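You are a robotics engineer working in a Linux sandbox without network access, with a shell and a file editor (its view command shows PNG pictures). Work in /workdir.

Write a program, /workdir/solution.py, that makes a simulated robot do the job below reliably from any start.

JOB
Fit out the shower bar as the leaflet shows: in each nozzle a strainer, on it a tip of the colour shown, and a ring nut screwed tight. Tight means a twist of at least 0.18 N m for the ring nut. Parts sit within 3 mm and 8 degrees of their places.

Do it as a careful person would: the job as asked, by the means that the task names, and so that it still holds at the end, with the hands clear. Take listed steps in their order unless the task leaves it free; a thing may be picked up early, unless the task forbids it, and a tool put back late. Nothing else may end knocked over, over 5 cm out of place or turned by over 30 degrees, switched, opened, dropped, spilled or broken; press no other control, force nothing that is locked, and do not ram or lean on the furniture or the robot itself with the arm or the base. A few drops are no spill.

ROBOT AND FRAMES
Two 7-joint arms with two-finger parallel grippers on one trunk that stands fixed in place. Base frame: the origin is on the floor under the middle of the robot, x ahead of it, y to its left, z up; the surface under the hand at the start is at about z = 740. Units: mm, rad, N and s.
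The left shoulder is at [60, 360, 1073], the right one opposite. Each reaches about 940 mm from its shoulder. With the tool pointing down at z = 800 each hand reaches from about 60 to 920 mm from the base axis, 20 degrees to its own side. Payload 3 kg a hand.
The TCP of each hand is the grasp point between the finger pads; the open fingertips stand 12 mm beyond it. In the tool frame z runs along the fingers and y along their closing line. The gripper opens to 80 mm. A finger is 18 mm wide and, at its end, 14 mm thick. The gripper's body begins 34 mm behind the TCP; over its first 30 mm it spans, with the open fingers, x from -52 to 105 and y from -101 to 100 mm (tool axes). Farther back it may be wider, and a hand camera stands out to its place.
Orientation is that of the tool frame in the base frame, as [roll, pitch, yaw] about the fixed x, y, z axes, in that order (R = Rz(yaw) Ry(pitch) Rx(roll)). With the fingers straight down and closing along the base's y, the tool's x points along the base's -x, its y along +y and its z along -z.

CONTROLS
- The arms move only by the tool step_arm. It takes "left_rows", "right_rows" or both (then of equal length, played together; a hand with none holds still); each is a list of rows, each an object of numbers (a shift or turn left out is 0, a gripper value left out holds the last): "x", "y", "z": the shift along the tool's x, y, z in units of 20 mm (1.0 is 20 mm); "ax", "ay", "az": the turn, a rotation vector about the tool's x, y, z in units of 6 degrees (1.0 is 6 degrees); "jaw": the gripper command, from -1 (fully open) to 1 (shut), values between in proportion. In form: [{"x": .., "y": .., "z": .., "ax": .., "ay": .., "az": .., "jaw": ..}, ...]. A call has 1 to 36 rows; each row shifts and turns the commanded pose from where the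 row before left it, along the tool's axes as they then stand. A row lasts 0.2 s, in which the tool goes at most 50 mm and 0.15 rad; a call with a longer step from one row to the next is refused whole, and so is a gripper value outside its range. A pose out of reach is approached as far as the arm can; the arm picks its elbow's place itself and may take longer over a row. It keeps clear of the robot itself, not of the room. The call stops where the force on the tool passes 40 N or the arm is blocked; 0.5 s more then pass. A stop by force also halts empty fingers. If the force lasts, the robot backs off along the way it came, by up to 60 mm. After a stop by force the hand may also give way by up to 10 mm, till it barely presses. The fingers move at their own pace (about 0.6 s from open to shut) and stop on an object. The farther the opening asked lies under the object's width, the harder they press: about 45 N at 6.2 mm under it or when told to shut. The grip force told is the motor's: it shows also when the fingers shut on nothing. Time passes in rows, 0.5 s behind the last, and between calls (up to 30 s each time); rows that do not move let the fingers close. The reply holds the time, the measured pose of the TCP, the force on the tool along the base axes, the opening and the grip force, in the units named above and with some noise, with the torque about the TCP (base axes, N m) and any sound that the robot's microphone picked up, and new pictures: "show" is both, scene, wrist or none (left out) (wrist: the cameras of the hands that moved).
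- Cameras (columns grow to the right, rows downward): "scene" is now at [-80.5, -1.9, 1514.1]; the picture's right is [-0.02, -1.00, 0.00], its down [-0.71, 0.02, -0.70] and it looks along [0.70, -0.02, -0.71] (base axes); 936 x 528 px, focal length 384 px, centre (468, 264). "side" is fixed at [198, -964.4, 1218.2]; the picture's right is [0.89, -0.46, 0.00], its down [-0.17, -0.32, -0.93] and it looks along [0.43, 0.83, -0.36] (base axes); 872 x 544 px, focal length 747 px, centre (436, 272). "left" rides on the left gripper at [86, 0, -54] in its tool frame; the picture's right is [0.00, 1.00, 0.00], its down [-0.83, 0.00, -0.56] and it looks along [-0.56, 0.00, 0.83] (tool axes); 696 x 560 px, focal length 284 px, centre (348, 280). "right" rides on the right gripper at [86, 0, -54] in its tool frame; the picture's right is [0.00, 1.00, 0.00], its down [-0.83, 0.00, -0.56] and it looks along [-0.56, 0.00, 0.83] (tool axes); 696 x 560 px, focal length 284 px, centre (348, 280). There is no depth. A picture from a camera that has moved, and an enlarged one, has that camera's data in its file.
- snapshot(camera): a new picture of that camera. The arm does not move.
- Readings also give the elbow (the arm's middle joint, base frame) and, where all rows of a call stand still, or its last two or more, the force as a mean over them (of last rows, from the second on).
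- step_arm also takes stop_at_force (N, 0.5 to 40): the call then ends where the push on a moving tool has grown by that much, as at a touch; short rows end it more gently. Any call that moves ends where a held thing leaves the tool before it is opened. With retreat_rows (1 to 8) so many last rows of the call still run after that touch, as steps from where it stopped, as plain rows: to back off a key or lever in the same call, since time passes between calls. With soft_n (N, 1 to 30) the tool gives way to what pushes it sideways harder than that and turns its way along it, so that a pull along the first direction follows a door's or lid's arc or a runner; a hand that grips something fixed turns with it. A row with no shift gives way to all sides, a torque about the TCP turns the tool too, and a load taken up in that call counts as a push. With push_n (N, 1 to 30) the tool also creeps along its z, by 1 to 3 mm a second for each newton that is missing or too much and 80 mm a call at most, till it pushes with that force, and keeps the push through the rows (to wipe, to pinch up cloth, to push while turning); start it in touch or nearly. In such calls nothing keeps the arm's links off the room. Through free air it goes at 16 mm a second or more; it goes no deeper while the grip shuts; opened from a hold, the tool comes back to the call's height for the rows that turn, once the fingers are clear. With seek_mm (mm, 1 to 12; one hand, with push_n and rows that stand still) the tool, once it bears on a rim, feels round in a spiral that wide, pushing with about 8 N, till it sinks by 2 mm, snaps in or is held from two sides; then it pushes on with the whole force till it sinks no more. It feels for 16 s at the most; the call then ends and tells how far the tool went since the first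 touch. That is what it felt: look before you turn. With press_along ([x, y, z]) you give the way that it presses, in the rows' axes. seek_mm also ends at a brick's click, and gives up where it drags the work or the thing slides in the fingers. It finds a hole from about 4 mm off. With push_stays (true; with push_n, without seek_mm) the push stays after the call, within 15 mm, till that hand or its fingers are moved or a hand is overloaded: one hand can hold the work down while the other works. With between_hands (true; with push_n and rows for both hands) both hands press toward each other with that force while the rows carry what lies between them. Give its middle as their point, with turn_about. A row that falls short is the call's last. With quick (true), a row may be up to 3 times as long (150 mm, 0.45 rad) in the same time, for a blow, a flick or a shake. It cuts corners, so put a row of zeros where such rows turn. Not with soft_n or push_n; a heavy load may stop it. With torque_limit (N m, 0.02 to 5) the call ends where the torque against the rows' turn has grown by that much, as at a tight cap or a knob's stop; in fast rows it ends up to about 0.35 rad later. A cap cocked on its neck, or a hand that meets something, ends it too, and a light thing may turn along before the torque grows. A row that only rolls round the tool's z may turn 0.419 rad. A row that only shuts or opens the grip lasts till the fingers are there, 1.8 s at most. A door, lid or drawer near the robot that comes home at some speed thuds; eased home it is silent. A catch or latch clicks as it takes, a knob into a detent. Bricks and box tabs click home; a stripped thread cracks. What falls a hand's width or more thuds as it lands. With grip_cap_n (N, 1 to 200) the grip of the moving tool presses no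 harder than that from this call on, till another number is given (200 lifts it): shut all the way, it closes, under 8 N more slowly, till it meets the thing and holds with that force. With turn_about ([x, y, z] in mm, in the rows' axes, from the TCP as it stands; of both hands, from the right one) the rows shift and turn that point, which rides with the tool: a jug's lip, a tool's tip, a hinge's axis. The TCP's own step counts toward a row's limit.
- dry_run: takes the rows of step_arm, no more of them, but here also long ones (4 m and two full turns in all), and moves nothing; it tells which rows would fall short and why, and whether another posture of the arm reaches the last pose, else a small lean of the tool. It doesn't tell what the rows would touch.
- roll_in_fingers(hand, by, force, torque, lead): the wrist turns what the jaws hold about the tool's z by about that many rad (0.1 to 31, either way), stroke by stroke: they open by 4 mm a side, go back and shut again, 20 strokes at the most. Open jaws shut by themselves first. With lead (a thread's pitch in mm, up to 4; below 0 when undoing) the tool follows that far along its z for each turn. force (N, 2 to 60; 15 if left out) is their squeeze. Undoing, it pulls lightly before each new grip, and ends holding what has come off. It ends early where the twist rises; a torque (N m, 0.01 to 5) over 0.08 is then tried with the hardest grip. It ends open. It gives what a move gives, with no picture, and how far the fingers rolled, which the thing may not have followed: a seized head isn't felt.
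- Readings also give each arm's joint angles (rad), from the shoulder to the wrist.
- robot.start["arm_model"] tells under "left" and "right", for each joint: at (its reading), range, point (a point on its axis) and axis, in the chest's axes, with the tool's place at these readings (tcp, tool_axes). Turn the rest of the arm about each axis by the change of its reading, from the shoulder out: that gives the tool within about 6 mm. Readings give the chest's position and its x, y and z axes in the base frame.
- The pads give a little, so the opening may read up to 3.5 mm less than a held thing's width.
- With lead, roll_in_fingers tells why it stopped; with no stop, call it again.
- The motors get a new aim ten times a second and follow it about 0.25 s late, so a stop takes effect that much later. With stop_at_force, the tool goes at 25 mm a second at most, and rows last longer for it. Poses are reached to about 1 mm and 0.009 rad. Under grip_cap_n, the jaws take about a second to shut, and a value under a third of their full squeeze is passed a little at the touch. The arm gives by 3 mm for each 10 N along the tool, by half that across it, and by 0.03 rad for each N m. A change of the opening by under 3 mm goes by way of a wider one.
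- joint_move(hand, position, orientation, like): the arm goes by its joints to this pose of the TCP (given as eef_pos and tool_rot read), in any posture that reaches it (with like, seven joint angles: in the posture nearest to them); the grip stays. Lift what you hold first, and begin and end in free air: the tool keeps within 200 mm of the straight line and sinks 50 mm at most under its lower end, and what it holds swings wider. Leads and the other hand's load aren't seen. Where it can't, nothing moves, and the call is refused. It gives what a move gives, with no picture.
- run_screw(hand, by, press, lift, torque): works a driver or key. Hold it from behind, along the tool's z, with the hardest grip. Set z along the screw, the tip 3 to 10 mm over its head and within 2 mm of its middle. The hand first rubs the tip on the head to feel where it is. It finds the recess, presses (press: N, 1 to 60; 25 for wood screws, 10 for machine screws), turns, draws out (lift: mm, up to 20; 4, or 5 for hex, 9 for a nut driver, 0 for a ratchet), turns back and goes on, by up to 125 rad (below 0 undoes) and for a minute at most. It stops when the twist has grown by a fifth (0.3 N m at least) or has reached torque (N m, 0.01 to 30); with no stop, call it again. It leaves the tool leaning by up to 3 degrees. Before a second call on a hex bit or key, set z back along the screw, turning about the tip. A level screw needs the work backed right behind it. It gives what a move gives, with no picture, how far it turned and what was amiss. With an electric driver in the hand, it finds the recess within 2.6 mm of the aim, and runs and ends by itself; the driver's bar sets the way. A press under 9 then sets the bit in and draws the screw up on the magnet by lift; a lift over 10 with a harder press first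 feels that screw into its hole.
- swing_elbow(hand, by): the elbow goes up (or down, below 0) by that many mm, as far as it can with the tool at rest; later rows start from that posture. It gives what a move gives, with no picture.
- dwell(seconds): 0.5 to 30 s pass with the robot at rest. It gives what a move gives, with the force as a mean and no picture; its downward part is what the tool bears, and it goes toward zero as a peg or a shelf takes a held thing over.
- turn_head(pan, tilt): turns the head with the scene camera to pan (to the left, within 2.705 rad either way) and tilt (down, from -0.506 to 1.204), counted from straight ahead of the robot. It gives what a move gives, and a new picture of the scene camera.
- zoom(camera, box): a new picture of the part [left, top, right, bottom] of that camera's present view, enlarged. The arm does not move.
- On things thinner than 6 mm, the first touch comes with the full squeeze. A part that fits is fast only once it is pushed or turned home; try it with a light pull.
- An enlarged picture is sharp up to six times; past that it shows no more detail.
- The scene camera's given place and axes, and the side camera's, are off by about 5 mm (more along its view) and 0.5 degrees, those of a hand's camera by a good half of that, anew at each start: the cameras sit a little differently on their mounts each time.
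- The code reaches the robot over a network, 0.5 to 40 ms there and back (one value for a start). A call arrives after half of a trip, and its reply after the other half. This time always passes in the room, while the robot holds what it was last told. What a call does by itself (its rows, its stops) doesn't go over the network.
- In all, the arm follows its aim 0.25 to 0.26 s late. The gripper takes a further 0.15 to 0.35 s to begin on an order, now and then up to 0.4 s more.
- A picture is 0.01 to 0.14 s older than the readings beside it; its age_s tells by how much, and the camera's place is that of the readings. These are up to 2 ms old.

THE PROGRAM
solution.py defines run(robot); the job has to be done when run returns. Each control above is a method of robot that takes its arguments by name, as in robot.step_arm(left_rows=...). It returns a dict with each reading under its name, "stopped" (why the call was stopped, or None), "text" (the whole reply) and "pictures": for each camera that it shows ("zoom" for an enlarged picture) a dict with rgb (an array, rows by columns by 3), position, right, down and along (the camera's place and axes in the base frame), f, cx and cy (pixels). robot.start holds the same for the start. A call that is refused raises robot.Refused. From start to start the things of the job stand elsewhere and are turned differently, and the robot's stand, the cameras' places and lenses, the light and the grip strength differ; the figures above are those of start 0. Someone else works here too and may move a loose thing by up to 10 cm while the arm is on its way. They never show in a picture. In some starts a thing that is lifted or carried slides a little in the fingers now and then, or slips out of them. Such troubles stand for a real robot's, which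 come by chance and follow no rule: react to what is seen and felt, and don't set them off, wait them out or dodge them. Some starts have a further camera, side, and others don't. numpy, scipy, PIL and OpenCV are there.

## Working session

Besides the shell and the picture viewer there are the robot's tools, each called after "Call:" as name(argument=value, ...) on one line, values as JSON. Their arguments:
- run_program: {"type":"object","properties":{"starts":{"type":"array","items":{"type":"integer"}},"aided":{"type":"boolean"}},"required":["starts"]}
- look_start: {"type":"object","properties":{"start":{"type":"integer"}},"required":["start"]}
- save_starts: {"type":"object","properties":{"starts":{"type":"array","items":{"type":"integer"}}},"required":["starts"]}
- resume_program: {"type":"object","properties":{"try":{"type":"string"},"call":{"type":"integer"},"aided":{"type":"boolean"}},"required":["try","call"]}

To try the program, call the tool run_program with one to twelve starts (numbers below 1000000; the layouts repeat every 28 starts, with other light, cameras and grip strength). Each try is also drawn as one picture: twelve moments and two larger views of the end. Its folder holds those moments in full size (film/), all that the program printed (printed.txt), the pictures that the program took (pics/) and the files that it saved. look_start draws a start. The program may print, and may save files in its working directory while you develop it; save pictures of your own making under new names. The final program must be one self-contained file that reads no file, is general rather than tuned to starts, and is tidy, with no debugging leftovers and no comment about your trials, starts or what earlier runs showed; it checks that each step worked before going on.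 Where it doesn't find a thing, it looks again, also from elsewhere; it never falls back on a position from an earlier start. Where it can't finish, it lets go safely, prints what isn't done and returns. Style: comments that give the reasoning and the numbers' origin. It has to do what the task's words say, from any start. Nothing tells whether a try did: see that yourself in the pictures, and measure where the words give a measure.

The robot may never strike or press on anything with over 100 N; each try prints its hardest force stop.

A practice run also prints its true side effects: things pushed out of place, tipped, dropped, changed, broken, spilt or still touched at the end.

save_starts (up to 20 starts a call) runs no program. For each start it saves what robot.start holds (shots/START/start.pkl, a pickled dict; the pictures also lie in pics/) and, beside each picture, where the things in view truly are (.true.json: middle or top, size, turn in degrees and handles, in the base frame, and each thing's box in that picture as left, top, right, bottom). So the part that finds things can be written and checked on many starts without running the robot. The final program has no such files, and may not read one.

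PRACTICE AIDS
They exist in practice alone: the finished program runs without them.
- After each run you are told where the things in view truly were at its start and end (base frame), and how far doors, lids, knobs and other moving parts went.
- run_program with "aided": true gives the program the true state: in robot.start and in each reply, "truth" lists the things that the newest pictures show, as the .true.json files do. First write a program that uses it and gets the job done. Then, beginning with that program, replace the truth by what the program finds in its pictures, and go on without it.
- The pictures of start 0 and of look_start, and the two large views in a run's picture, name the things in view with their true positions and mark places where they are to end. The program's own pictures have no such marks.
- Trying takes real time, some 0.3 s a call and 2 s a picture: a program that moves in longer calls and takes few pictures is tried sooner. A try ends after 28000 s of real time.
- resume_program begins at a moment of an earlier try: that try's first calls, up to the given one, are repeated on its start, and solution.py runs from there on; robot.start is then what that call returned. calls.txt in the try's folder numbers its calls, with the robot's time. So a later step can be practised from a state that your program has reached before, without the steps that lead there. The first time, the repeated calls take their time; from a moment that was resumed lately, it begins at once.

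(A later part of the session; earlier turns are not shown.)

```bash
cd /workdir && wc -l src/*.py exp/*.py && cat src/10_base.py src/15_parts.py
```

```text
    65 src/10_base.py
   111 src/15_parts.py
   239 src/20_vision.py
   271 src/30_arm.py
   229 src/40_bench.py
   172 src/50_moves.py
   261 src/60_plan.py
   417 src/70_job.py
   106 exp/dev.py
    30 exp/drop.py
    60 exp/e1.py
    24 exp/e2.py
    30 exp/e3.py
    63 exp/e4.py
    43 exp/e5.py
    13 exp/e6.py
    35 exp/x.py
  2169 total
import math
from dataclasses import dataclass
from functools import cache

import cv2
import numpy as np
from scipy.ndimage import map_coordinates
from scipy.optimize import least_squares, minimize
from scipy.spatial.transform import Rotation

# ---------------------------------------------------------------------------------------------
# Geometry (mm and rad, base frame)
# ---------------------------------------------------------------------------------------------

DEG = math.pi / 180
UP = np.array([0.0, 0.0, 1.0])
LEVEL = np.array([1.0, 1.0, 0.0])        # drops the height from a vector
BENCH_Z = 740.0


def length(v):
    return float(np.linalg.norm(v))


def unit(v):
    return v / (length(v) + 1e-9)


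def turn(rotvec):
    return Rotation.from_rotvec(rotvec).as_matrix()


def rotvec(matrix):
    return Rotation.from_matrix(matrix).as_rotvec()


def wrap(angle, middle=0.0):
    return middle + (angle - middle + math.pi) % (2 * math.pi) - math.pi


def heading(angle):
    return np.array([math.cos(angle), math.sin(angle), 0.0])


def at_height(point, z):
    return np.array([point[0], point[1], z], float)


def tool_axes(yaw, lean):
    """Tool frame with a level closing line. At yaw 0 the hand's camera is on the robot's side;
    lean 0 is fingers down, and more lowers the camera's side."""
    ahead, closing = heading(yaw), heading(yaw + math.pi / 2)
    along = math.sin(lean) * ahead - math.cos(lean) * UP
    return np.stack([-math.cos(lean) * ahead - math.sin(lean) * UP, closing, along], 1)


def frame_along(axis):
    """Some frame whose z is the axis."""
    x = np.cross([0.0, 1.0, 0.0] if abs(axis[1]) < 0.9 else [1.0, 0.0, 0.0], axis)
    x /= length(x)
    return np.stack([x, np.cross(axis, x), axis], 1)


def shortfall(value, wanted):
    return max(0.0, wanted - value)


# ---------------------------------------------------------------------------------------------
# The things of the job. Sizes were measured in enlarged hand camera pictures from several sides.
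# ---------------------------------------------------------------------------------------------

class Shape:
    """A turned part, given by (radius, height over its foot) pairs.

    section goes round the cut face, rings are the edges that show crisply, flanks are the walls
    whose outline shows (the pads hold it by the last), and lumps are the convex pieces that carry
    the part's colour.
    """

    CELL = 0.1

    def __init__(self, section, rings, flanks=(), lumps=()):
        self.rings, self.flanks, self.lumps = rings, flanks, lumps
        self.section = np.array(section, float)
        self.radius, self.height = self.section.max(0)
        # The cut face as a picture, mirrored about the axis and a shade thin, so that the
        # part's own skin does not count as hiding an edge.
        solid = np.zeros((600, 600), np.uint8)
        for side in (-1, 1):
            cv2.fillPoly(solid, [self._cells(self.section * [side, 1])], 1)
        self._solid = cv2.erode(solid, np.ones((5, 5), np.uint8))

    def _cells(self, pairs):
        return np.clip(np.round(pairs / self.CELL) + [300, 100], 0, 599).astype(np.int32)

    def edges(self, eye, above):
        """Points and tangents of the edges seen from the eye, all in the part's own frame."""
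        points, tangents = [], []
        for r, z in self.rings:
            a = np.linspace(0, 2 * math.pi, int(5 * r) + 8, endpoint=False)
            points.append(np.stack([r * np.cos(a), r * np.sin(a), np.full_like(a, z)], 1))
            tangents.append(np.stack([-np.sin(a), np.cos(a), 0 * a], 1))
        for (r0, z0), (r1, z1) in self.flanks:
            cosine = (r0 + (r1 - r0) / (z1 - z0) * (eye[2] - z0)) / (length(eye[:2]) + 1e-6)
            for side in (-1, 1) if abs(cosine) < 1 else ():
                out = heading(math.atan2(eye[1], eye[0]) + side * math.acos(cosine))
                line = np.linspace(r0 * out + z0 * UP, r1 * out + z1 * UP, int(z1 - z0))[1:-1]
                points.append(line)
                tangents.append(np.tile((r1 - r0) / (z1 - z0) * out + UP, (len(line), 1)))
        points, tangents = np.concatenate(points), np.concatenate(tangents)
        rays = (eye - points) / np.linalg.norm(eye - points, axis=1, keepdims=True)
        walk = points[:, None] + rays[:, None] * np.geomspace(0.6, 45, 24)[:, None]
        cells = self._cells(np.stack([np.hypot(walk[..., 0], walk[..., 1]), walk[..., 2]], -1))
        seen = ~self._solid[cells[..., 1], cells[..., 0]].any(1) & (points[:, 2] >= above)
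        return points[seen], tangents[seen]


NOZZLE = Shape(section=[(9.52, -9), (13, -9), (13, -1.1), (11.92, 0), (9.52, 0)],
               rings=[(9.52, 0), (11.92, 0)])
STRAINER = Shape(
    section=[(0, 0), (7, 0), (7.9, 1), (7.9, 23), (10.9, 23), (10.9, 30.8), (10.2, 31.4), (4.4, 31.4), (4.4, 35.4),
             (3.7, 36.3), (0, 36.3)],
    rings=[(7.7, 1.2), (10.9, 22.8), (10.85, 30.8), (3.7, 36.3)],
    flanks=[((7.9, 1), (7.9, 23)), ((10.9, 23), (10.9, 31))],
    lumps=[[(10.9, 23), (10.9, 31)], [(4.4, 31), (4.2, 36)]])
TIP = Shape(
    section=[(5, 0), (11, 0), (11, 4), (8, 4), (8, 18), (6.4, 22), (2.5, 22), (2.5, 6), (5, 6)],
    rings=[(5, 0), (11, 0), (11, 4), (6.4, 22), (2.5, 22)],
    flanks=[((8, 4), (8, 18))],
    lumps=[[(11, 0), (11, 4)], [(8, 4), (8, 18), (6.4, 22)]])
NUT = Shape(
    section=[(13.3, 0), (16.5, 0), (17.6, 1.5), (17.6, 24), (16.5, 25.6), (8.6, 25.6), (8.6, 22), (13.3, 22)],
    rings=[(13.3, 0), (16.5, 0), (16.5, 25.6), (8.6, 25.6)],
    flanks=[((18.2, 1.5), (18.2, 24))],
    lumps=[[(16.5, 0), (18.2, 1.5), (18.2, 24), (16.5, 25.6)]])
SHAPE = {'green': STRAINER, 'red': TIP, 'yellow': TIP, 'blue': TIP, 'black': NUT}


@dataclass(eq=False)
class Part:
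    colour: str
    foot: np.ndarray
    axis: np.ndarray                     # from the foot to the top
    doubt: float = 0.5                   # how far off the place may be, mm

    @property
    def shape(self):
        return SHAPE.get(self.colour, NOZZLE)

    @property
    def middle(self):
        return self.foot + self.axis * self.shape.height / 2

    @property
    def core(self):
        """Middle of what carries the colour: a strainer has it on its collar only."""
        return self.foot + self.axis * 28 if self.shape is STRAINER else self.middle

    @property
    def tilt(self):
        return math.acos(np.clip(self.axis[2], -1, 1))

    def hoops(self, pairs, n=24):
        """Points round the part at these (radius, height) pairs."""
        a = np.linspace(0, 2 * math.pi, n, endpoint=False)
        local = [np.stack([r * np.cos(a), r * np.sin(a), np.full(n, z)], 1) for r, z in pairs]
        return self.foot + np.concatenate(local) @ frame_along(self.axis).T

    def moved(self, shift=0.0, rotation=np.eye(3), pivot=0.0):
        return Part(self.colour, pivot + shift + rotation @ (self.foot - pivot), rotation @ self.axis)

    def copy(self):
        return self.moved()

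    def take_pose(self, other):
        self.foot, self.axis, self.doubt = other.foot, other.axis, other.doubt
```

```bash
cd /workdir && cat src/30_arm.py
```

```text
# ---------------------------------------------------------------------------------------------
# The arms
# ---------------------------------------------------------------------------------------------

CAMERA_PLACE = np.array([86.0, 0.0, -54.0])


def swept(outline, y0, y1, spacing=2.0):
    """Points on a line through (x, z) corners of the tool frame, swept from y0 to y1."""
    line = np.concatenate([np.linspace(a, b, math.ceil(math.dist(a, b) / spacing) + 1)
                           for a, b in zip(outline, outline[1:])])
    return np.array([(x, y, z) for y in np.linspace(y0, y1, math.ceil(abs(y1 - y0) / (2.5 * spacing)) + 1)
                     for x, z in line])


# The hand's underside, from the robot's description, pictures of its profile and touches on the bar.
HAND_BODY = np.concatenate([
    swept([(-27, -105), (-19, -60), (-17.5, -37), (-15, -34.5), (15, -34.5), (17.5, -37), (19, -60), (27, -105)], -101, 101),
    swept([(-52, -84), (-52, -45), (-20, -45)], -18, 18),                                       # plug
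    swept([(28, -87), (77, -66)], -6, 6),                                                       # stalk
    swept([(73, -63), (95, -50), (110, -71), (90, -86)], -14, 14),                              # camera
    swept([(-46, -250), (-46, -110), (46, -110), (46, -250)], -96, 96, 12)])                    # wrist


def fingers(opening, spacing=2.0, margin=0.0):
    """Each finger in three steps: 18 x 14 mm at its end, and cranked outwards above the pad."""
    steps = ((9.0, 14, 12, -8), (9.5, 19, -8, -15), (10.5, 25, -15, -35))     # half width, thickness, from z, to z
    return [swept([(-x - margin, z1), (-x - margin, z0 + margin), (x + margin, z0 + margin), (x + margin, z1)],
                  side * (opening / 2 - margin), side * (opening / 2 + y + margin), spacing)
            for x, y, z0, z1 in steps for side in (-1, 1)]


@cache
def hand_skin(opening):
    return np.concatenate([HAND_BODY] + fingers(opening))


def clearance(pose, skin, blocks):
    """The gap between the hand and the nearest block, as far as it is under 16 mm."""
    points, gap = pose.carry(skin), 16.0
    for block in blocks:
        # Every 29th point is enough to tell a block that is far off.
        if block.clearance(points[::29]) < gap + 30:
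            near = points if block.slope else points[points[:, 2] < block.top + block.dome + max(gap, 0)]
            gap = min(gap, block.clearance(near)) if len(near) else gap
    return gap


@dataclass
class Pose:
    tcp: np.ndarray
    yaw: float = 0.0
    lean: float = 0.0

    @property
    def axes(self):
        return tool_axes(self.yaw, self.lean)

    def shifted(self, shift):
        return Pose(self.tcp + shift, self.yaw, self.lean)

    def carry(self, points):
        """From the tool frame to the base frame."""
        return self.tcp + points @ self.axes.T

    def steps_to(self, other, pace):
        """Poses on the straight way to the other, `pace` mm and 0.13 rad apart at most."""
        shift, yaw, lean = other.tcp - self.tcp, other.yaw - self.yaw, other.lean - self.lean
        count = max(1, math.ceil(max(length(shift) / pace, math.hypot(yaw, lean) / 0.13)))
        return [Pose(self.tcp + s * shift, self.yaw + s * yaw, self.lean + s * lean)
                for s in np.arange(1, count + 1) / count]


class Arm:
    """One arm with its gripper and its camera."""

    def __init__(self, robot, side):
        self.robot, self.side = robot, side
        self.sign = 1 if side == 'left' else -1
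        self.shoulder = np.array([60.0, 360.0 * self.sign, 1073.0])
        self.mount = np.zeros(6)         # how the camera really sits, see Crew.calibrate
        self.offset = np.zeros(3)        # from this arm's figures to the frame both arms share
        self.wood = np.zeros(3)
        self.wall_y = 520.0              # as near as it can be, till the bar tells where it is
        picture = robot.start['pictures'][side]
        told = self.told_camera(picture)
        # The pose readings and the camera's told place differ by a steady mm or two.
        self.bias = np.zeros(3)
        self.note(robot.start)
        self.bias = told.origin - self.tcp - self.axes @ CAMERA_PLACE
        self.lens = Camera(CAMERA_PLACE, self.axes.T @ told.axes, told.f, told.centre)
        self.size = np.array(picture['rgb'].shape[1::-1])
        self.forget_aim()

    # --- readings ---

    def note(self, reply):
        self.reply = reply
        self.axes = Rotation.from_euler('xyz', reply[self.side + '_tool_rot']).as_matrix()
        self.opening = reply[self.side + '_gripper_width']
        self.force = np.array(reply[self.side + '_wrist_force'])
        self.moment = np.array(reply[self.side + '_moment'])

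    @property
    def tcp(self):
        return self.reply[self.side + '_eef_pos'] + self.bias + self.offset

    @property
    def pose(self):
        yaw = wrap(math.atan2(-self.axes[0, 1], self.axes[1, 1]), self.middle_yaw(self.tcp))
        return Pose(self.tcp, yaw, math.atan2(self.axes[:, 2] @ heading(yaw), -self.axes[2, 2]))

    def forget_aim(self):
        """Rows count from the commanded pose. After a stop that is the measured one."""
        self.aim_tcp, self.aim_axes = self.tcp - self.offset, self.axes

    # --- reach ---

    def azimuth(self, point):
        return math.atan2(point[1] - self.shoulder[1], point[0] - self.shoulder[0])

    def middle_yaw(self, point):
        """The last joint turns 164 degrees each way from here, by the arm model's ranges."""
        return self.azimuth(point) - self.sign * 45 * DEG

    def posture(self, pose):
        """The arm at this pose with its elbow on top: the places of elbow and wrist from the shoulder,
        the sine of the wrist's downward bend, and the last joint's angle from its middle.

        By the arm model the upper arm is 327 mm long and the forearm 393, with its axis 12 degrees
        steeper. From the wrist a crank goes 88 mm on to the tool's axis, 207 mm over the TCP.
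        """
        axes = pose.axes
        span = pose.tcp - 207 * axes[:, 2] - self.shoulder
        ahead, pitch, bend = unit(span * LEVEL), 0.0, 1.0
        for _ in range(3):               # crank and forearm set each other's direction
            forearm = math.cos(pitch) * ahead + math.sin(pitch) * UP
            crank = unit(forearm @ axes[:, :2])
            wrist = span - 88 * axes[:, :2] @ crank
            ahead, reach = unit(wrist * LEVEL), length(wrist)
            pitch = (math.asin(wrist[2] / reach) - 12 * DEG
                     - math.acos(min(1.0, (393 ** 2 - 327 ** 2 + reach ** 2) / (2 * 393 * reach))))
            bend = min(bend, axes[:, 2] @ (math.sin(pitch) * ahead - math.cos(pitch) * UP))
        elbow = wrist - 393 * (math.cos(pitch + 12 * DEG) * ahead + math.sin(pitch + 12 * DEG) * UP)
        roll = wrap(-math.atan2(crank[1], -crank[0]), pose.yaw - self.azimuth(pose.tcp)) + self.sign * 45 * DEG
        return elbow, wrist, bend, roll

    def spare_reach(self, pose):
        """How far the pose is from the arm's limits, in mm or what counts as such. A wrist that is
        nearly straight makes the elbow swing wide; the elbow's housing stands out by 90 mm."""
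        elbow, wrist, bend, roll = self.posture(pose)
        return min(719 - length(wrist), length(wrist) - 280, 200 * (bend - 0.1), (164 - abs(roll) / DEG) / 1.6,
                   self.wall_y - self.shoulder[1] - elbow[1] - 130)

    # --- moving ---

    def rows(self, frames):
        """Rows that take the commanded pose through these (tcp, axes)."""
        rows, tcp, axes = [], self.aim_tcp + self.offset, self.aim_axes
        for next_tcp, next_axes in frames:
            step = np.append(axes.T @ (next_tcp - tcp) / 20, rotvec(axes.T @ next_axes) / (6 * DEG))
            rows.append(dict(zip(('x', 'y', 'z', 'ax', 'ay', 'az'), np.round(step, 5).tolist())))
            tcp, axes = next_tcp, next_axes
        return rows

    def play(self, frames, opening=None, **options):
        """Run through the frames, a row each. Returns why the robot stopped, or None."""
        for first in range(0, len(frames), 36):
            batch = frames[first:first + 36]
            rows = self.rows(batch)
            if opening is not None:
                rows[0]['jaw'] = 1 - opening / 40
            self.note(self.robot.step_arm(**{self.side + '_rows': rows}, **options))
            self.aim_tcp, self.aim_axes = batch[-1][0] - self.offset, batch[-1][1]
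            if self.reply['stopped']:
                self.forget_aim()
                return self.reply['stopped']
        return None

    def follow(self, poses, pace=40.0, **options):
        """Straight legs through the poses. A row's rest at each keeps the arm from cutting the
        corner, and two at the end let it come to rest for a picture."""
        # Long turns and stops of the other arm shift the commanded pose unseen, while the measured
        # one is off by a mm: halfway between the two is the best guess.
        self.aim_tcp = (self.aim_tcp + self.tcp - self.offset) / 2
        self.aim_axes = turn(rotvec(self.axes @ self.aim_axes.T) / 2) @ self.aim_axes
        steps = []
        for start, end in zip([self.pose] + poses, poses):
            if length(end.tcp - start.tcp) + 100 * length(rotvec(end.axes @ start.axes.T)) > 2:
                steps += start.steps_to(end, pace) + [end]
        frames, stop = [(step.tcp, step.axes) for step in steps + poses[-1:]], None
        while frames and not stop:       # in pieces, as the elbow may wander by 30 mm a row
            count = max(2, min(int(self.raise_elbow() / 30), 14))
            stop, frames = self.play(frames[:count], **options), frames[count:]
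        return stop

    def slide(self, shift, pace, **options):
        """A straight move from the commanded pose, which keeps what settle has made up for."""
        count = max(1, math.ceil(length(shift) / pace))
        start = self.aim_tcp + self.offset
        return self.play([(start + shift * (k + 1) / count, self.aim_axes) for k in range(count)], **options)

    def settle(self, pose):
        """The arm comes to rest in steps of about 1 mm and 0.009 rad: go to the nearest."""
        for _ in range(5):
            shift, spin = pose.tcp - self.tcp, rotvec(pose.axes @ self.axes.T)
            shift = np.where(abs(shift) > [0.55, 0.55, 1.2], np.round(shift), 0)
            spin = np.where(abs(spin) > 0.0065, spin, 0)
            if not (shift.any() or spin.any()) or length(shift) > 20 or length(spin) > 0.1:
                return
            if self.play([(self.aim_tcp + self.offset + shift, turn(spin) @ self.aim_axes)]):
                return

    def twist(self, angle, pace=0.14, sink=0.0, **options):
        """Turn about the vertical through the TCP (anticlockwise from above) and sink meanwhile."""
        count = max(1, math.ceil(abs(angle) / pace))
        tcp, axes = self.aim_tcp + self.offset, self.aim_axes
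        return self.play([(tcp - s * sink * UP, turn(s * angle * UP) @ axes)
                          for s in np.arange(1, count + 1) / count], **options)

    def raise_elbow(self):
        """Left to itself the elbow wanders sideways, towards the wall or a joint's limit. Returns
        the room that it then has."""
        def room():
            return self.wall_y - self.reply[self.side + '_elbow'][1] - 100

        left = np.cross(UP, unit(self.posture(self.pose)[1] * LEVEL))
        if not -100 < (self.reply[self.side + '_elbow'] - self.shoulder) @ left < np.clip(room() - 70, 25, 100):
            self.note(self.robot.swing_elbow(hand=self.side, by=200))
            self.forget_aim()
        return room()

    def grip(self, opening, squeeze=200):
        self.slide(np.zeros(3), 1, opening=opening, grip_cap_n=squeeze)

    # --- looking ---

    def told_camera(self, picture):
        axes = np.stack([picture['right'], picture['down'], picture['along']], 1)
        return Camera(picture['position'] + self.offset, axes, float(picture['f']),
                      np.array([picture['cx'], picture['cy']], float))

    def camera_at(self, tcp, axes):
        lens = self.lens
        return Camera(tcp + axes @ lens.origin, axes @ lens.axes, lens.f, lens.centre).remounted(self.mount)

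    def view(self, picture, opening):
        told = self.told_camera(picture)
        view = View(picture['rgb'], told.remounted(self.mount), self.wood)
        view.hand_axes = told.axes @ self.lens.axes.T
        view.hand_tcp = told.origin - view.hand_axes @ CAMERA_PLACE
        lumps = fingers(opening, 50, 2.0) + [swept([(-21, -44), (-21, -35), (21, -35), (21, -44)], -101, 101, 50)]
        view.hidden = view.cover([view.hand_tcp + lump @ view.hand_axes.T for lump in lumps])
        return view

    def snapshot(self):
        return self.robot.snapshot(camera=self.side)['pictures'][self.side]

    def zoom(self, point, radius):
        """An enlarged picture of all within `radius` of the point, six times at most."""
        camera = self.camera_at(self.tcp, self.axes)
        share = np.clip(2 * radius * camera.scale(point) / self.size[1], 1 / 6, 1)
        half = self.size * share / 2
        middle = np.clip(camera.project(point), half, self.size - half)
        box = np.round(np.append(middle - half, middle + half)).astype(int).tolist()
        return self.robot.zoom(camera=self.side, box=box)['pictures']['zoom']

    def look(self, point=None, radius=None):
        return self.view(self.snapshot() if point is None else self.zoom(point, radius), self.opening)
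```

```bash
cd /workdir && cat src/20_vision.py src/40_bench.py
```

```text
# ---------------------------------------------------------------------------------------------
# Pictures
# ---------------------------------------------------------------------------------------------

class Camera:
    """A pinhole camera. Pixel (0, 0) spans 0..1, so its middle is at 0.5."""

    def __init__(self, origin, axes, f, centre):
        self.origin, self.axes, self.f, self.centre = origin, axes, f, centre

    def remounted(self, mount):
        """The camera shifted (mm) and turned (rad) in its own axes."""
        return Camera(self.origin + self.axes @ mount[:3], self.axes @ turn(mount[3:]), self.f, self.centre)

    def depth(self, points):
        return (points - self.origin) @ self.axes[:, 2]

    def scale(self, point):
        """Pixels to the mm at that point."""
        return self.f / max(self.depth(point), 1.0)

    def project(self, points):
        d = (points - self.origin) @ self.axes
        return self.centre + self.f * d[..., :2] / np.maximum(d[..., 2:], 1.0)

    def ray(self, pixel):
        d = self.axes @ np.append((pixel - self.centre) / self.f, 1.0)
        return d / length(d)

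    def on_level(self, pixel, z):
        d = self.ray(pixel)
        return self.origin + d * (z - self.origin[2]) / min(d[2], -1e-3)


def sample(image, pixels):
    at = [pixels[..., 1] - 0.5, pixels[..., 0] - 0.5]
    return np.stack([map_coordinates(layer, at, order=1) for layer in cv2.split(image)], -1)


def pixels_of(mask):
    return np.argwhere(mask)[:, ::-1] + 0.5


def tint_of(rgb):
    log = np.log(cv2.GaussianBlur(rgb.astype(np.float32), (0, 0), 0.8) + 8)
    return np.dstack([log[..., 0] - log[..., 1], log[..., 2] - log[..., 1], log[..., 1]])


class View:
    """A picture with its camera.

    Colours are judged as log(R/G), log(B/G) and log G less the same for the bench's wood, which
    takes out colour cast and exposure. `hidden` marks where the hand is in the way.
    """

    def __init__(self, rgb, camera, wood):
        self.rgb, self.camera = rgb, camera
        self.size = np.array(rgb.shape[1::-1])
        self.tint = tint_of(rgb) - wood
        self.hidden = self.cover([])
        self.hand_tcp = self.hand_axes = None
        self._edges = None

    def shows(self, points, margin=2):
        pixels = self.camera.project(points)
        return ((pixels >= margin) & (pixels < self.size - margin)).all(-1) & (self.camera.depth(points) > 5)

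    def cover(self, lumps):
        """The pixels covered by convex lumps, each given by points on it."""
        mask = np.zeros(self.rgb.shape[:2], np.uint8)
        for points in lumps:
            pixels = self.camera.project(points[self.camera.depth(points) > 3]) - 0.5
            if len(pixels) > 2:
                hull = cv2.convexHull(np.round(np.clip(pixels, -2e4, 2e4) * 8).astype(np.int32))
                cv2.fillConvexPoly(mask, hull, 1, shift=3)
        return mask > 0

    def outline(self, part):
        return self.cover([part.hoops(lump) for lump in part.shape.lumps])

    def mask(self, colour):
        """The limits lie about halfway between the wood and each colour."""
        red, blue, light = cv2.split(self.tint)
        if colour == 'green':
            return (red < -0.4) & (blue < 0.25)
        if colour == 'red':
            return red > 0.45
        if colour == 'blue':
            return (red < -0.3) & (blue > 0.55)
        if colour == 'yellow':
            return (blue < -0.4) & (abs(red) < 0.35)
        if colour == 'black':
            return (light - 2 * blue < -1.15) & (light < -0.35) & (abs(red + 0.1) < 0.3) & (blue < 0.55)
        return (blue > 0.16) & (light > -0.2) & (abs(red + 0.15) < 0.25)     # pale paper or plastic

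    def patches(self, colour, blind):
        """The connected patches of a colour, each made convex: a nut's top often looks grey."""
        mask = (self.mask(colour) & ~blind).astype(np.uint8)
        if colour == 'black':            # thin dark seams and rims are not nuts
            mask = cv2.morphologyEx(mask, cv2.MORPH_OPEN, np.ones((3, 3), np.uint8))
        for contour in cv2.findContours(mask, cv2.RETR_EXTERNAL, cv2.CHAIN_APPROX_SIMPLE)[0]:
            if cv2.contourArea(contour) > 20:
                yield cv2.fillConvexPoly(np.zeros_like(mask), cv2.convexHull(contour), 1) > 0

    def edges(self, scale):
        """Gradient products xx, xy, yy: sharp, and levelled off and widened for a coarse search."""
        if self._edges is None:
            sigma = max(0.8, 0.12 * scale)
            image = cv2.GaussianBlur(self.rgb.astype(np.float32), (0, 0), sigma)
            light = cv2.GaussianBlur(image, (0, 0), 4 * sigma) + 10
            # Scaled so that a step by a given share of the light reads as about that share.
            gy, gx = (g * 2.5 * sigma / light for g in np.gradient(image, axis=(0, 1)))
            sharp = np.dstack([(gx * gx).sum(-1), (gx * gy).sum(-1), (gy * gy).sum(-1)])
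            # Levelling keeps the glints on the pipe from outvoting the faint edges of a dark part.
            even = sharp / (sharp[..., :1] + sharp[..., 2:] + 0.12 ** 2)
            self._edges = sharp, cv2.GaussianBlur(even, (0, 0), 0.25 * scale)
        return self._edges


def across(products, normals):
    """Squared gradient along the normals."""
    x, y = normals[..., 0], normals[..., 1]
    return products[..., 0] * x * x + 2 * products[..., 1] * x * y + products[..., 2] * y * y


@dataclass
class Marks:
    """Where the edges of a part were found in one view."""
    points: np.ndarray                   # on the part as it was supposed to lie
    normals: np.ndarray
    pixels: np.ndarray
    weights: np.ndarray
    scale: float
    support: float                       # near 0 on bare wood, 0.4 to 0.9 on the part

    def misfit(self, camera, points):
        """Distances across the edges. A stray edge counts less from 0.15 mm on, and as errors
        along one edge hang together, the whole view weighs like 16 points good to 0.15 mm."""
        mm = ((camera.project(points) - self.pixels) * self.normals).sum(1) / self.scale
        share = self.weights / (self.weights.sum() + 1e-6)
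        return np.sign(mm) * np.sqrt(np.log1p((mm / 0.15) ** 2) * 16 * share)


def find_marks(view, part, span, roam=0.0, above=-1.0):
    """Slide the part's edges over the picture by up to `roam` mm to where they agree best with
    it, then look for the strongest edge within `span` mm across each."""
    frame = frame_along(part.axis)
    points, tangents = part.shape.edges((view.camera.origin - part.foot) @ frame, above)
    points, tangents = part.foot + points @ frame.T, tangents @ frame.T
    scale = view.camera.scale(part.middle)
    pixels = view.camera.project(points)
    along = view.camera.project(points + 0.1 * tangents) - pixels
    along /= np.linalg.norm(along, axis=1, keepdims=True) + 1e-9
    normals = along[:, ::-1] * [1, -1]
    sharp, wide = view.edges(scale)

    ticks = np.arange(-roam, roam + 0.01, 0.4) * scale
    shifts = np.stack(np.meshgrid(ticks, ticks), -1).reshape(-1, 1, 2)
    cells = np.clip(pixels + shifts, 0, view.size - 1).astype(int)
    products = wide[cells[..., 1], cells[..., 0]]
    votes = (across(products, normals) - across(products, along)).sum(1) / max(len(points), 1)
    pixels = pixels + shifts[votes.argmax()]

    steps = np.linspace(-span, span, 25)
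    trail = pixels[:, None] + normals[:, None] * (steps * scale)[:, None]
    strength = np.sqrt(np.maximum(across(sample(sharp, trail), normals[:, None]), 0))
    peak, rows = strength.argmax(1), np.arange(len(points))
    weights = np.minimum(strength[rows, peak], 0.3) * (peak > 0) * (peak < len(steps) - 1)
    return Marks(points, normals, trail[rows, peak], weights, scale, float(votes.max()))


def fit_part(views, guess, slack, roam, frame=np.eye(3), pivot=None, above=-1.0):
    """The pose that puts the part's edges on those in the views, and how well they support it.

    slack holds how far the guess may be off: three shifts (mm) and three turns (rad, about the
    pivot) in the axes of the frame. Edges lower on the part than `above` are taken as hidden.
    """
    pivot = guess.middle if pivot is None else pivot
    slack = np.asarray(slack, float)

    def motion(q):
        return frame @ (q * slack)[:3], turn(frame @ (q * slack)[3:])

    def misfit(q):
        shift, rotation = motion(q)
        return np.concatenate([q] + [m.misfit(view.camera, pivot + shift + arms @ rotation.T)
                                     for view, m, arms in seen])

    q = np.zeros(6)
    for span, reach in ((0.9, roam), (0.7, 0.0), (0.45, 0.0)):
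        shift, rotation = motion(q)
        marks = [find_marks(view, guess.moved(shift, rotation, pivot), span, reach, above) for view in views]
        seen = [(view, m, (m.points - pivot - shift) @ rotation) for view, m in zip(views, marks)]
        q = least_squares(misfit, q, max_nfev=25).x
    part = guess.moved(*motion(q), pivot)
    return part, float(np.mean([find_marks(view, part, 0.3, 0.0, above).support for view in views]))


COMPASS = np.array([heading(a)[:2] for a in np.arange(24) * 15 * DEG])


def extent(pixels):
    """How far a convex outline reaches in each of 24 directions."""
    return (pixels @ COMPASS.T).max(0)


def outline_misfit(view, patch_extent, part):
    """By how many mm the part, posed so, would stand out from its patch, in each direction."""
    pixels = view.camera.project(part.hoops(sum(part.shape.lumps, [])))
    return (extent(pixels) - patch_extent) / view.camera.scale(part.core)


def any_pose(views, patches, colour):
    """The pose of a part that may lie any way, from its patches in two views.

    The outline gives a few likely poses; the edges sharpen them and tell a nut's ends apart.
    """
    # The point nearest to both rays through the patches' middles.
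    aside = [np.eye(3) - np.outer(ray, ray)
             for ray in (view.camera.ray(pixels_of(patch).mean(0)) for view, patch in zip(views, patches))]
    core = np.linalg.solve(sum(aside), sum(a @ view.camera.origin for a, view in zip(aside, views)))
    extents = [extent(pixels_of(patch)) for patch in patches]

    def posed(q, axis):
        part = Part(colour, core + q[:3], turn(frame_along(axis)[:, :2] @ q[3:] / 15) @ axis)
        return part.moved(part.foot - part.core)

    def misfit(q, axis):
        return np.concatenate([outline_misfit(view, e, posed(q, axis)) for view, e in zip(views, extents)])

    likely = []
    for axis in [UP, -UP] + [heading(a) for a in np.arange(8) * 45 * DEG]:
        fit = least_squares(misfit, np.zeros(5), args=(axis,), loss='cauchy', f_scale=0.6, max_nfev=25)
        part = posed(fit.x, axis)
        if all(part.axis @ other.axis < math.cos(6 * DEG) for other in likely):
            likely.append(part)
    return max((fit_part(views, part, (2, 2, 2, 0.1, 0.1, 0.1), 2.4) for part in likely), key=lambda fit: fit[1])


# ---------------------------------------------------------------------------------------------
# What stands on the bench
# ---------------------------------------------------------------------------------------------

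NOZZLE_Z = BENCH_Z + 68.0
NOZZLE_PITCH = 70.0
WALL_Y = 690.0                           # the room's wall, left of the bar's middle
# Height of a part's foot over the nozzle's rim once it is in its place. The nut first rests on
# the thread, and two turns of 2 mm bring it down to its stop.
SEAT = {STRAINER: -22.5, TIP: 8.7, NUT: -5.2}
NUT_TIGHT = -9.3
# A part is let go this far over its seat and drops home by itself. For the strainer that keeps the
# fingertips, which reach below its collar, off the nozzle.
RELEASE = {STRAINER: 6.0, TIP: 1.0, NUT: 1.0}


@dataclass
class Block:
    """Something in the way: a box on the bench, grown sideways by `rounding` and all round by
    `dome`. Its top may slope up along its own x. As nothing overhangs, a hand that is clear of a
    block can also rise straight up from there."""
    centre: np.ndarray
    angle: float
    half: tuple
    top: float
    rounding: float = 0.0
    dome: float = 0.0
    slope: float = 0.0

    def roof(self, x):
        return self.top + self.slope * np.clip(x + self.half[0], 0, 2 * self.half[0])

    def clearance(self, points):
        x, y = points[:, 0] - self.centre[0], points[:, 1] - self.centre[1]
        cos, sin = math.cos(self.angle), math.sin(self.angle)
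        x, y = cos * x + sin * y, cos * y - sin * x
        aside = corner_distance(abs(x) - self.half[0], abs(y) - self.half[1]) - self.rounding
        if self.slope:
            return float(np.maximum(aside, (points[:, 2] - self.roof(x)) / math.hypot(1, self.slope)).min())
        return float(corner_distance(aside, points[:, 2] - self.top).min()) - self.dome

    def hull(self, margin):
        ring = np.array([heading(a) for a in (np.arange(12) + 0.5) * 30 * DEG])
        rim = np.sign(ring) * [*self.half, 0] + ring * (self.rounding + self.dome + margin)
        lid = rim + np.outer(self.roof(rim[:, 0]) + 0.75 * self.dome + margin - BENCH_Z, UP)
        return at_height(self.centre, BENCH_Z) + np.concatenate([rim, lid]) @ turn(self.angle * UP).T


def corner_distance(a, b):
    """Distance from the quarter plane a <= 0, b <= 0; below 0 inside it."""
    return np.hypot(np.maximum(a, 0), np.maximum(b, 0)) + np.minimum(np.maximum(a, b), 0)


def block_of(part):
    top = part.hoops(part.shape.section)[:, 2].max()
    half = part.shape.height / 2 * math.sin(part.tilt)
    return Block(part.middle, math.atan2(part.axis[1], part.axis[0]), (half, 0), top, part.shape.radius + 1)


@dataclass
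class Fixture:
    """Where a big thing stands. Its own x runs away from the robot, its y along its length."""
    centre: np.ndarray
    angle: float

    def point(self, x, y, z=BENCH_Z):
        return at_height(self.centre + turn(self.angle * UP) @ [x, y, 0], z)

    def block(self, x, y, half, height, **form):
        return Block(self.point(x, y), self.angle, half, BENCH_Z + height, **form)


def find_fixture(views, colour, levels, inside, outside, x_range, max_angle, known=()):
    """Lay a pattern of boxes (x0, x1, y0, y1) on a plan of the bench: those `inside` should have
    the colour at all the levels, those `outside` not. The `known` blocks are left out. Returns the
    best place and its score, 1 for a full match."""
    cell, half = 2.0, np.array([130, 270])
    x, y = np.meshgrid(np.arange(x_range[0] - half[0], x_range[1] + half[0], cell),
                       np.arange(-850, 850, cell), indexing='ij')
    coloured, seen = np.zeros(x.shape), np.zeros(x.shape)
    for view in views:
        mask, match, visible = view.mask(colour), True, True
        hidden = view.hidden | view.cover([block.hull(2.0) for block in known])
        for z in levels:
            points = np.stack([x, y, np.full_like(x, z)], -1)
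            column, row = np.moveaxis(np.clip(view.camera.project(points), 0, view.size - 1).astype(int), -1, 0)
            visible = visible & view.shows(points) & ~hidden[row, column]
            match = match & mask[row, column]
        coloured += match & visible
        seen += visible
    plan = ((2 * coloured - seen) / np.maximum(seen, 1)).astype(np.float32)

    u, v = np.meshgrid(*(np.arange(-h, h + 1, cell) for h in half), indexing='ij')
    best = (None, -1.0)
    for angle in np.arange(-max_angle, max_angle + 0.1, 1.5) * DEG:
        a, b = u * math.cos(angle) + v * math.sin(angle), v * math.cos(angle) - u * math.sin(angle)
        yes, no = (sum((a >= x0) & (a < x1) & (b >= y0) & (b < y1) for x0, x1, y0, y1 in boxes)
                   for boxes in (inside, outside))
        pattern = (yes / yes.sum() - no / no.sum()) / 2
        scores = cv2.matchTemplate(plan, pattern.astype(np.float32), cv2.TM_CCORR)
        at = np.unravel_index(scores.argmax(), scores.shape)
        if scores[at] > best[1]:
            best = Fixture(np.array([x[at] + half[0], y[at] + half[1], BENCH_Z]), angle), float(scores[at])
    return best


class Bench:
    """The fixtures, the loose parts as last seen, and what sits on each nozzle."""

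    def __init__(self):
        self.bar = self.leaflet = self.holder = None
        self.loose = []
        self.ghosts = []                 # sightings that a close look did not bear out
        self.stacks = [[] for _ in range(5)]

    def nozzle(self, index):
        """The nozzle as a part whose foot is the middle of its rim; counted from the robot's right."""
        return Part('steel', self.bar.point(0, (index - 2) * NOZZLE_PITCH, NOZZLE_Z), UP)

    def fitted(self):
        return [part for stack in self.stacks for part in stack]

    # --- the fixtures ---

    def find_bar(self, views):
        """By its two green clamps, 64 x 22 mm, 48 high and 352 apart. Good to about 10 mm."""
        ends = (-176, 176)
        around = [(x - 8, x + 8, y - 11, y + 11) for x in (-38, 38) for y in ends]
        around += [(-32, 32, y + side - 5, y + side + 5) for y in ends for side in (-16, 16)]
        bar, score = find_fixture(views, 'green', (BENCH_Z + 7, BENCH_Z + 44),
                                  [(-27, 27, y - 7, y + 7) for y in ends], around, (500, 950), 15)
        self.bar = bar if score > 0.2 else None

    def find_leaflet_and_holder(self, views):
        """The leaflet by its pale lower edge, 418 mm long, behind the bar; then the white holder."""
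        self.leaflet = self.holder = None
        x = self.bar.centre[0]
        leaflet, score = find_fixture(
            views, 'pale', (BENCH_Z + 2,), [(2, 22, -209, 209)],
            [(-22, -2, -209, 209), (2, 14, -260, -215), (2, 14, 215, 260)], (x + 40, x + 300), 30, self.fixed_blocks())
        self.leaflet = leaflet if score > 0.3 else None
        around = [(-32, -22, -115, 115), (22, 32, -115, 115), (-20, 20, -140, -117), (-20, 20, 117, 140)]
        holder, score = find_fixture(views, 'pale', (BENCH_Z + 5, BENCH_Z + 14), [(-20, 20, -115, 115)],
                                     around, (400, 950), 30, self.fixed_blocks())
        self.holder = holder if score > 0.5 else None

    def fixed_blocks(self, colour=None):
        """The fixtures, or those of them that show this colour. Nearly all show black somewhere."""
        bar = self.bar
        blocks = [(bar.block(0, 0, (0, 185), 25, dome=16.8), ''),                                   # pipe
                  (bar.block(0, -209, (19, 9), 44), 'yellow red'),                                  # brass cap
                  (bar.block(0, 203, (25, 3), 50), '')]                                             # flange
        for y in (-176, 176):                                                                       # clamps, bolts
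            blocks += [(bar.block(0, y, (32, 11), 48), 'green'), (bar.block(0, y, (25, 0), 52, rounding=5), '')]
        blocks += [(Block(self.nozzle(i).foot, 0, (0, 0), NOZZLE_Z, 13), '') for i in range(5)]
        if self.leaflet:                                       # 265 mm high, leaning back by 30 degrees
            sheet = self.leaflet.block(70, 0, (76, 218), 0, slope=1 / math.tan(30 * DEG))
            blocks.append((sheet, 'green red yellow blue'))
        if self.holder and colour != 'black':
            blocks.append((self.holder.block(0, 0, (21, 117), 15), ''))
        return [block for block, colours in blocks if colour in (None, 'black') or colour in colours]

    def blocks(self, but=()):
        """All that a hand has to keep clear of."""
        wall = self.bar.block(0, WALL_Y + 100, (900, 100), 1000)
        return self.fixed_blocks() + [wall] + [block_of(p) for p in self.loose + self.fitted() if p not in but]

    def blocks_round(self, index, but=()):
        """The same for work on one nozzle."""
        foot = self.nozzle(index).foot
        return [block for block in self.blocks(but) if not block.rounding or length((block.centre - foot) * LEVEL) > 10]

    def way_out(self, part):
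        """The shift that draws a part out from under the bulge of the pipe and its ends."""
        rim = (part.hoops(part.shape.section) - self.bar.centre) @ turn(self.bar.angle * UP)
        side = math.copysign(1, rim[:, 0].mean())
        under = rim[(rim[:, 1] > -220) & (rim[:, 1] < 208) & (rim[:, 2] < 25)]
        depth = (np.where(under[:, 1] > 198, 27, 21) - side * under[:, 0]).max(initial=0)
        return side * depth * heading(self.bar.angle) * (abs(rim[:, 0].mean()) > 15)

    def has_room(self, point):
        """On this bench's top, which reaches from 490 mm before the bar to 330 behind it."""
        x, y, _ = (point - self.bar.centre) @ turn(self.bar.angle * UP)
        return -490 < x < 320 and abs(y) < 635

    # --- the loose parts ---

    def blind(self, view, colour=None):
        """Where the view tells nothing of loose parts (of this colour)."""
        blocks = self.fixed_blocks(colour) + [block_of(p) for p in self.fitted() if colour in (None, p.colour)]
        return view.hidden | view.cover([block.hull(2.0) for block in blocks])

    def sightings(self, view, colour):
        """Patches of the colour with about a part's size, taken for upright parts."""
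        shape, blind = SHAPE[colour], self.blind(view, colour)
        rim = cv2.dilate(np.pad(blind, 1, constant_values=True).astype(np.uint8), np.ones((5, 5)))[1:-1, 1:-1] > 0
        height = np.mean([z for _, z in shape.lumps[0]]) if shape is STRAINER else 0.45 * shape.height
        for patch in view.patches(colour, blind):
            spot = view.camera.on_level(pixels_of(patch).mean(0), BENCH_Z + height)
            if not self.has_room(spot):
                continue
            part = Part(colour, at_height(spot, BENCH_Z), UP)
            outline = view.outline(part)
            if 0.3 < patch.sum() / max(outline.sum(), 1) < 2.2 and outline[patch].mean() > 0.45:
                cut_off = (patch & rim).any()
                part.doubt = 2.5 / view.camera.scale(spot) + cut_off * shape.radius
                yield part

    def update(self, view):
        """Take in a wide view: better places, new parts, and parts that are no longer there."""
        in_the_open = ~self.blind(view)
        for colour in SHAPE:
            for sighting in self.sightings(view, colour):
                def gap(part):
                    return length((part.core - sighting.core) * LEVEL) - part.doubt - sighting.doubt
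                known = min((p for p in self.loose + self.ghosts if p.colour == colour), key=gap, default=None)
                if known is None or gap(known) > 9:
                    self.loose.append(sighting)
                elif sighting.doubt < known.doubt:
                    known.take_pose(sighting)
            mask = view.mask(colour)
            others = view.cover([block_of(p).hull(0) for p in self.loose if p.colour != colour])
            for part in [p for p in self.loose if p.colour == colour and view.shows(p.core, 15)]:
                outline = view.outline(part)
                if (view.camera.scale(part.core) > 0.7 and (in_the_open & ~others)[outline].mean() > 0.8
                        and mask[outline].mean() < 0.05):
                    self.loose.remove(part)
```

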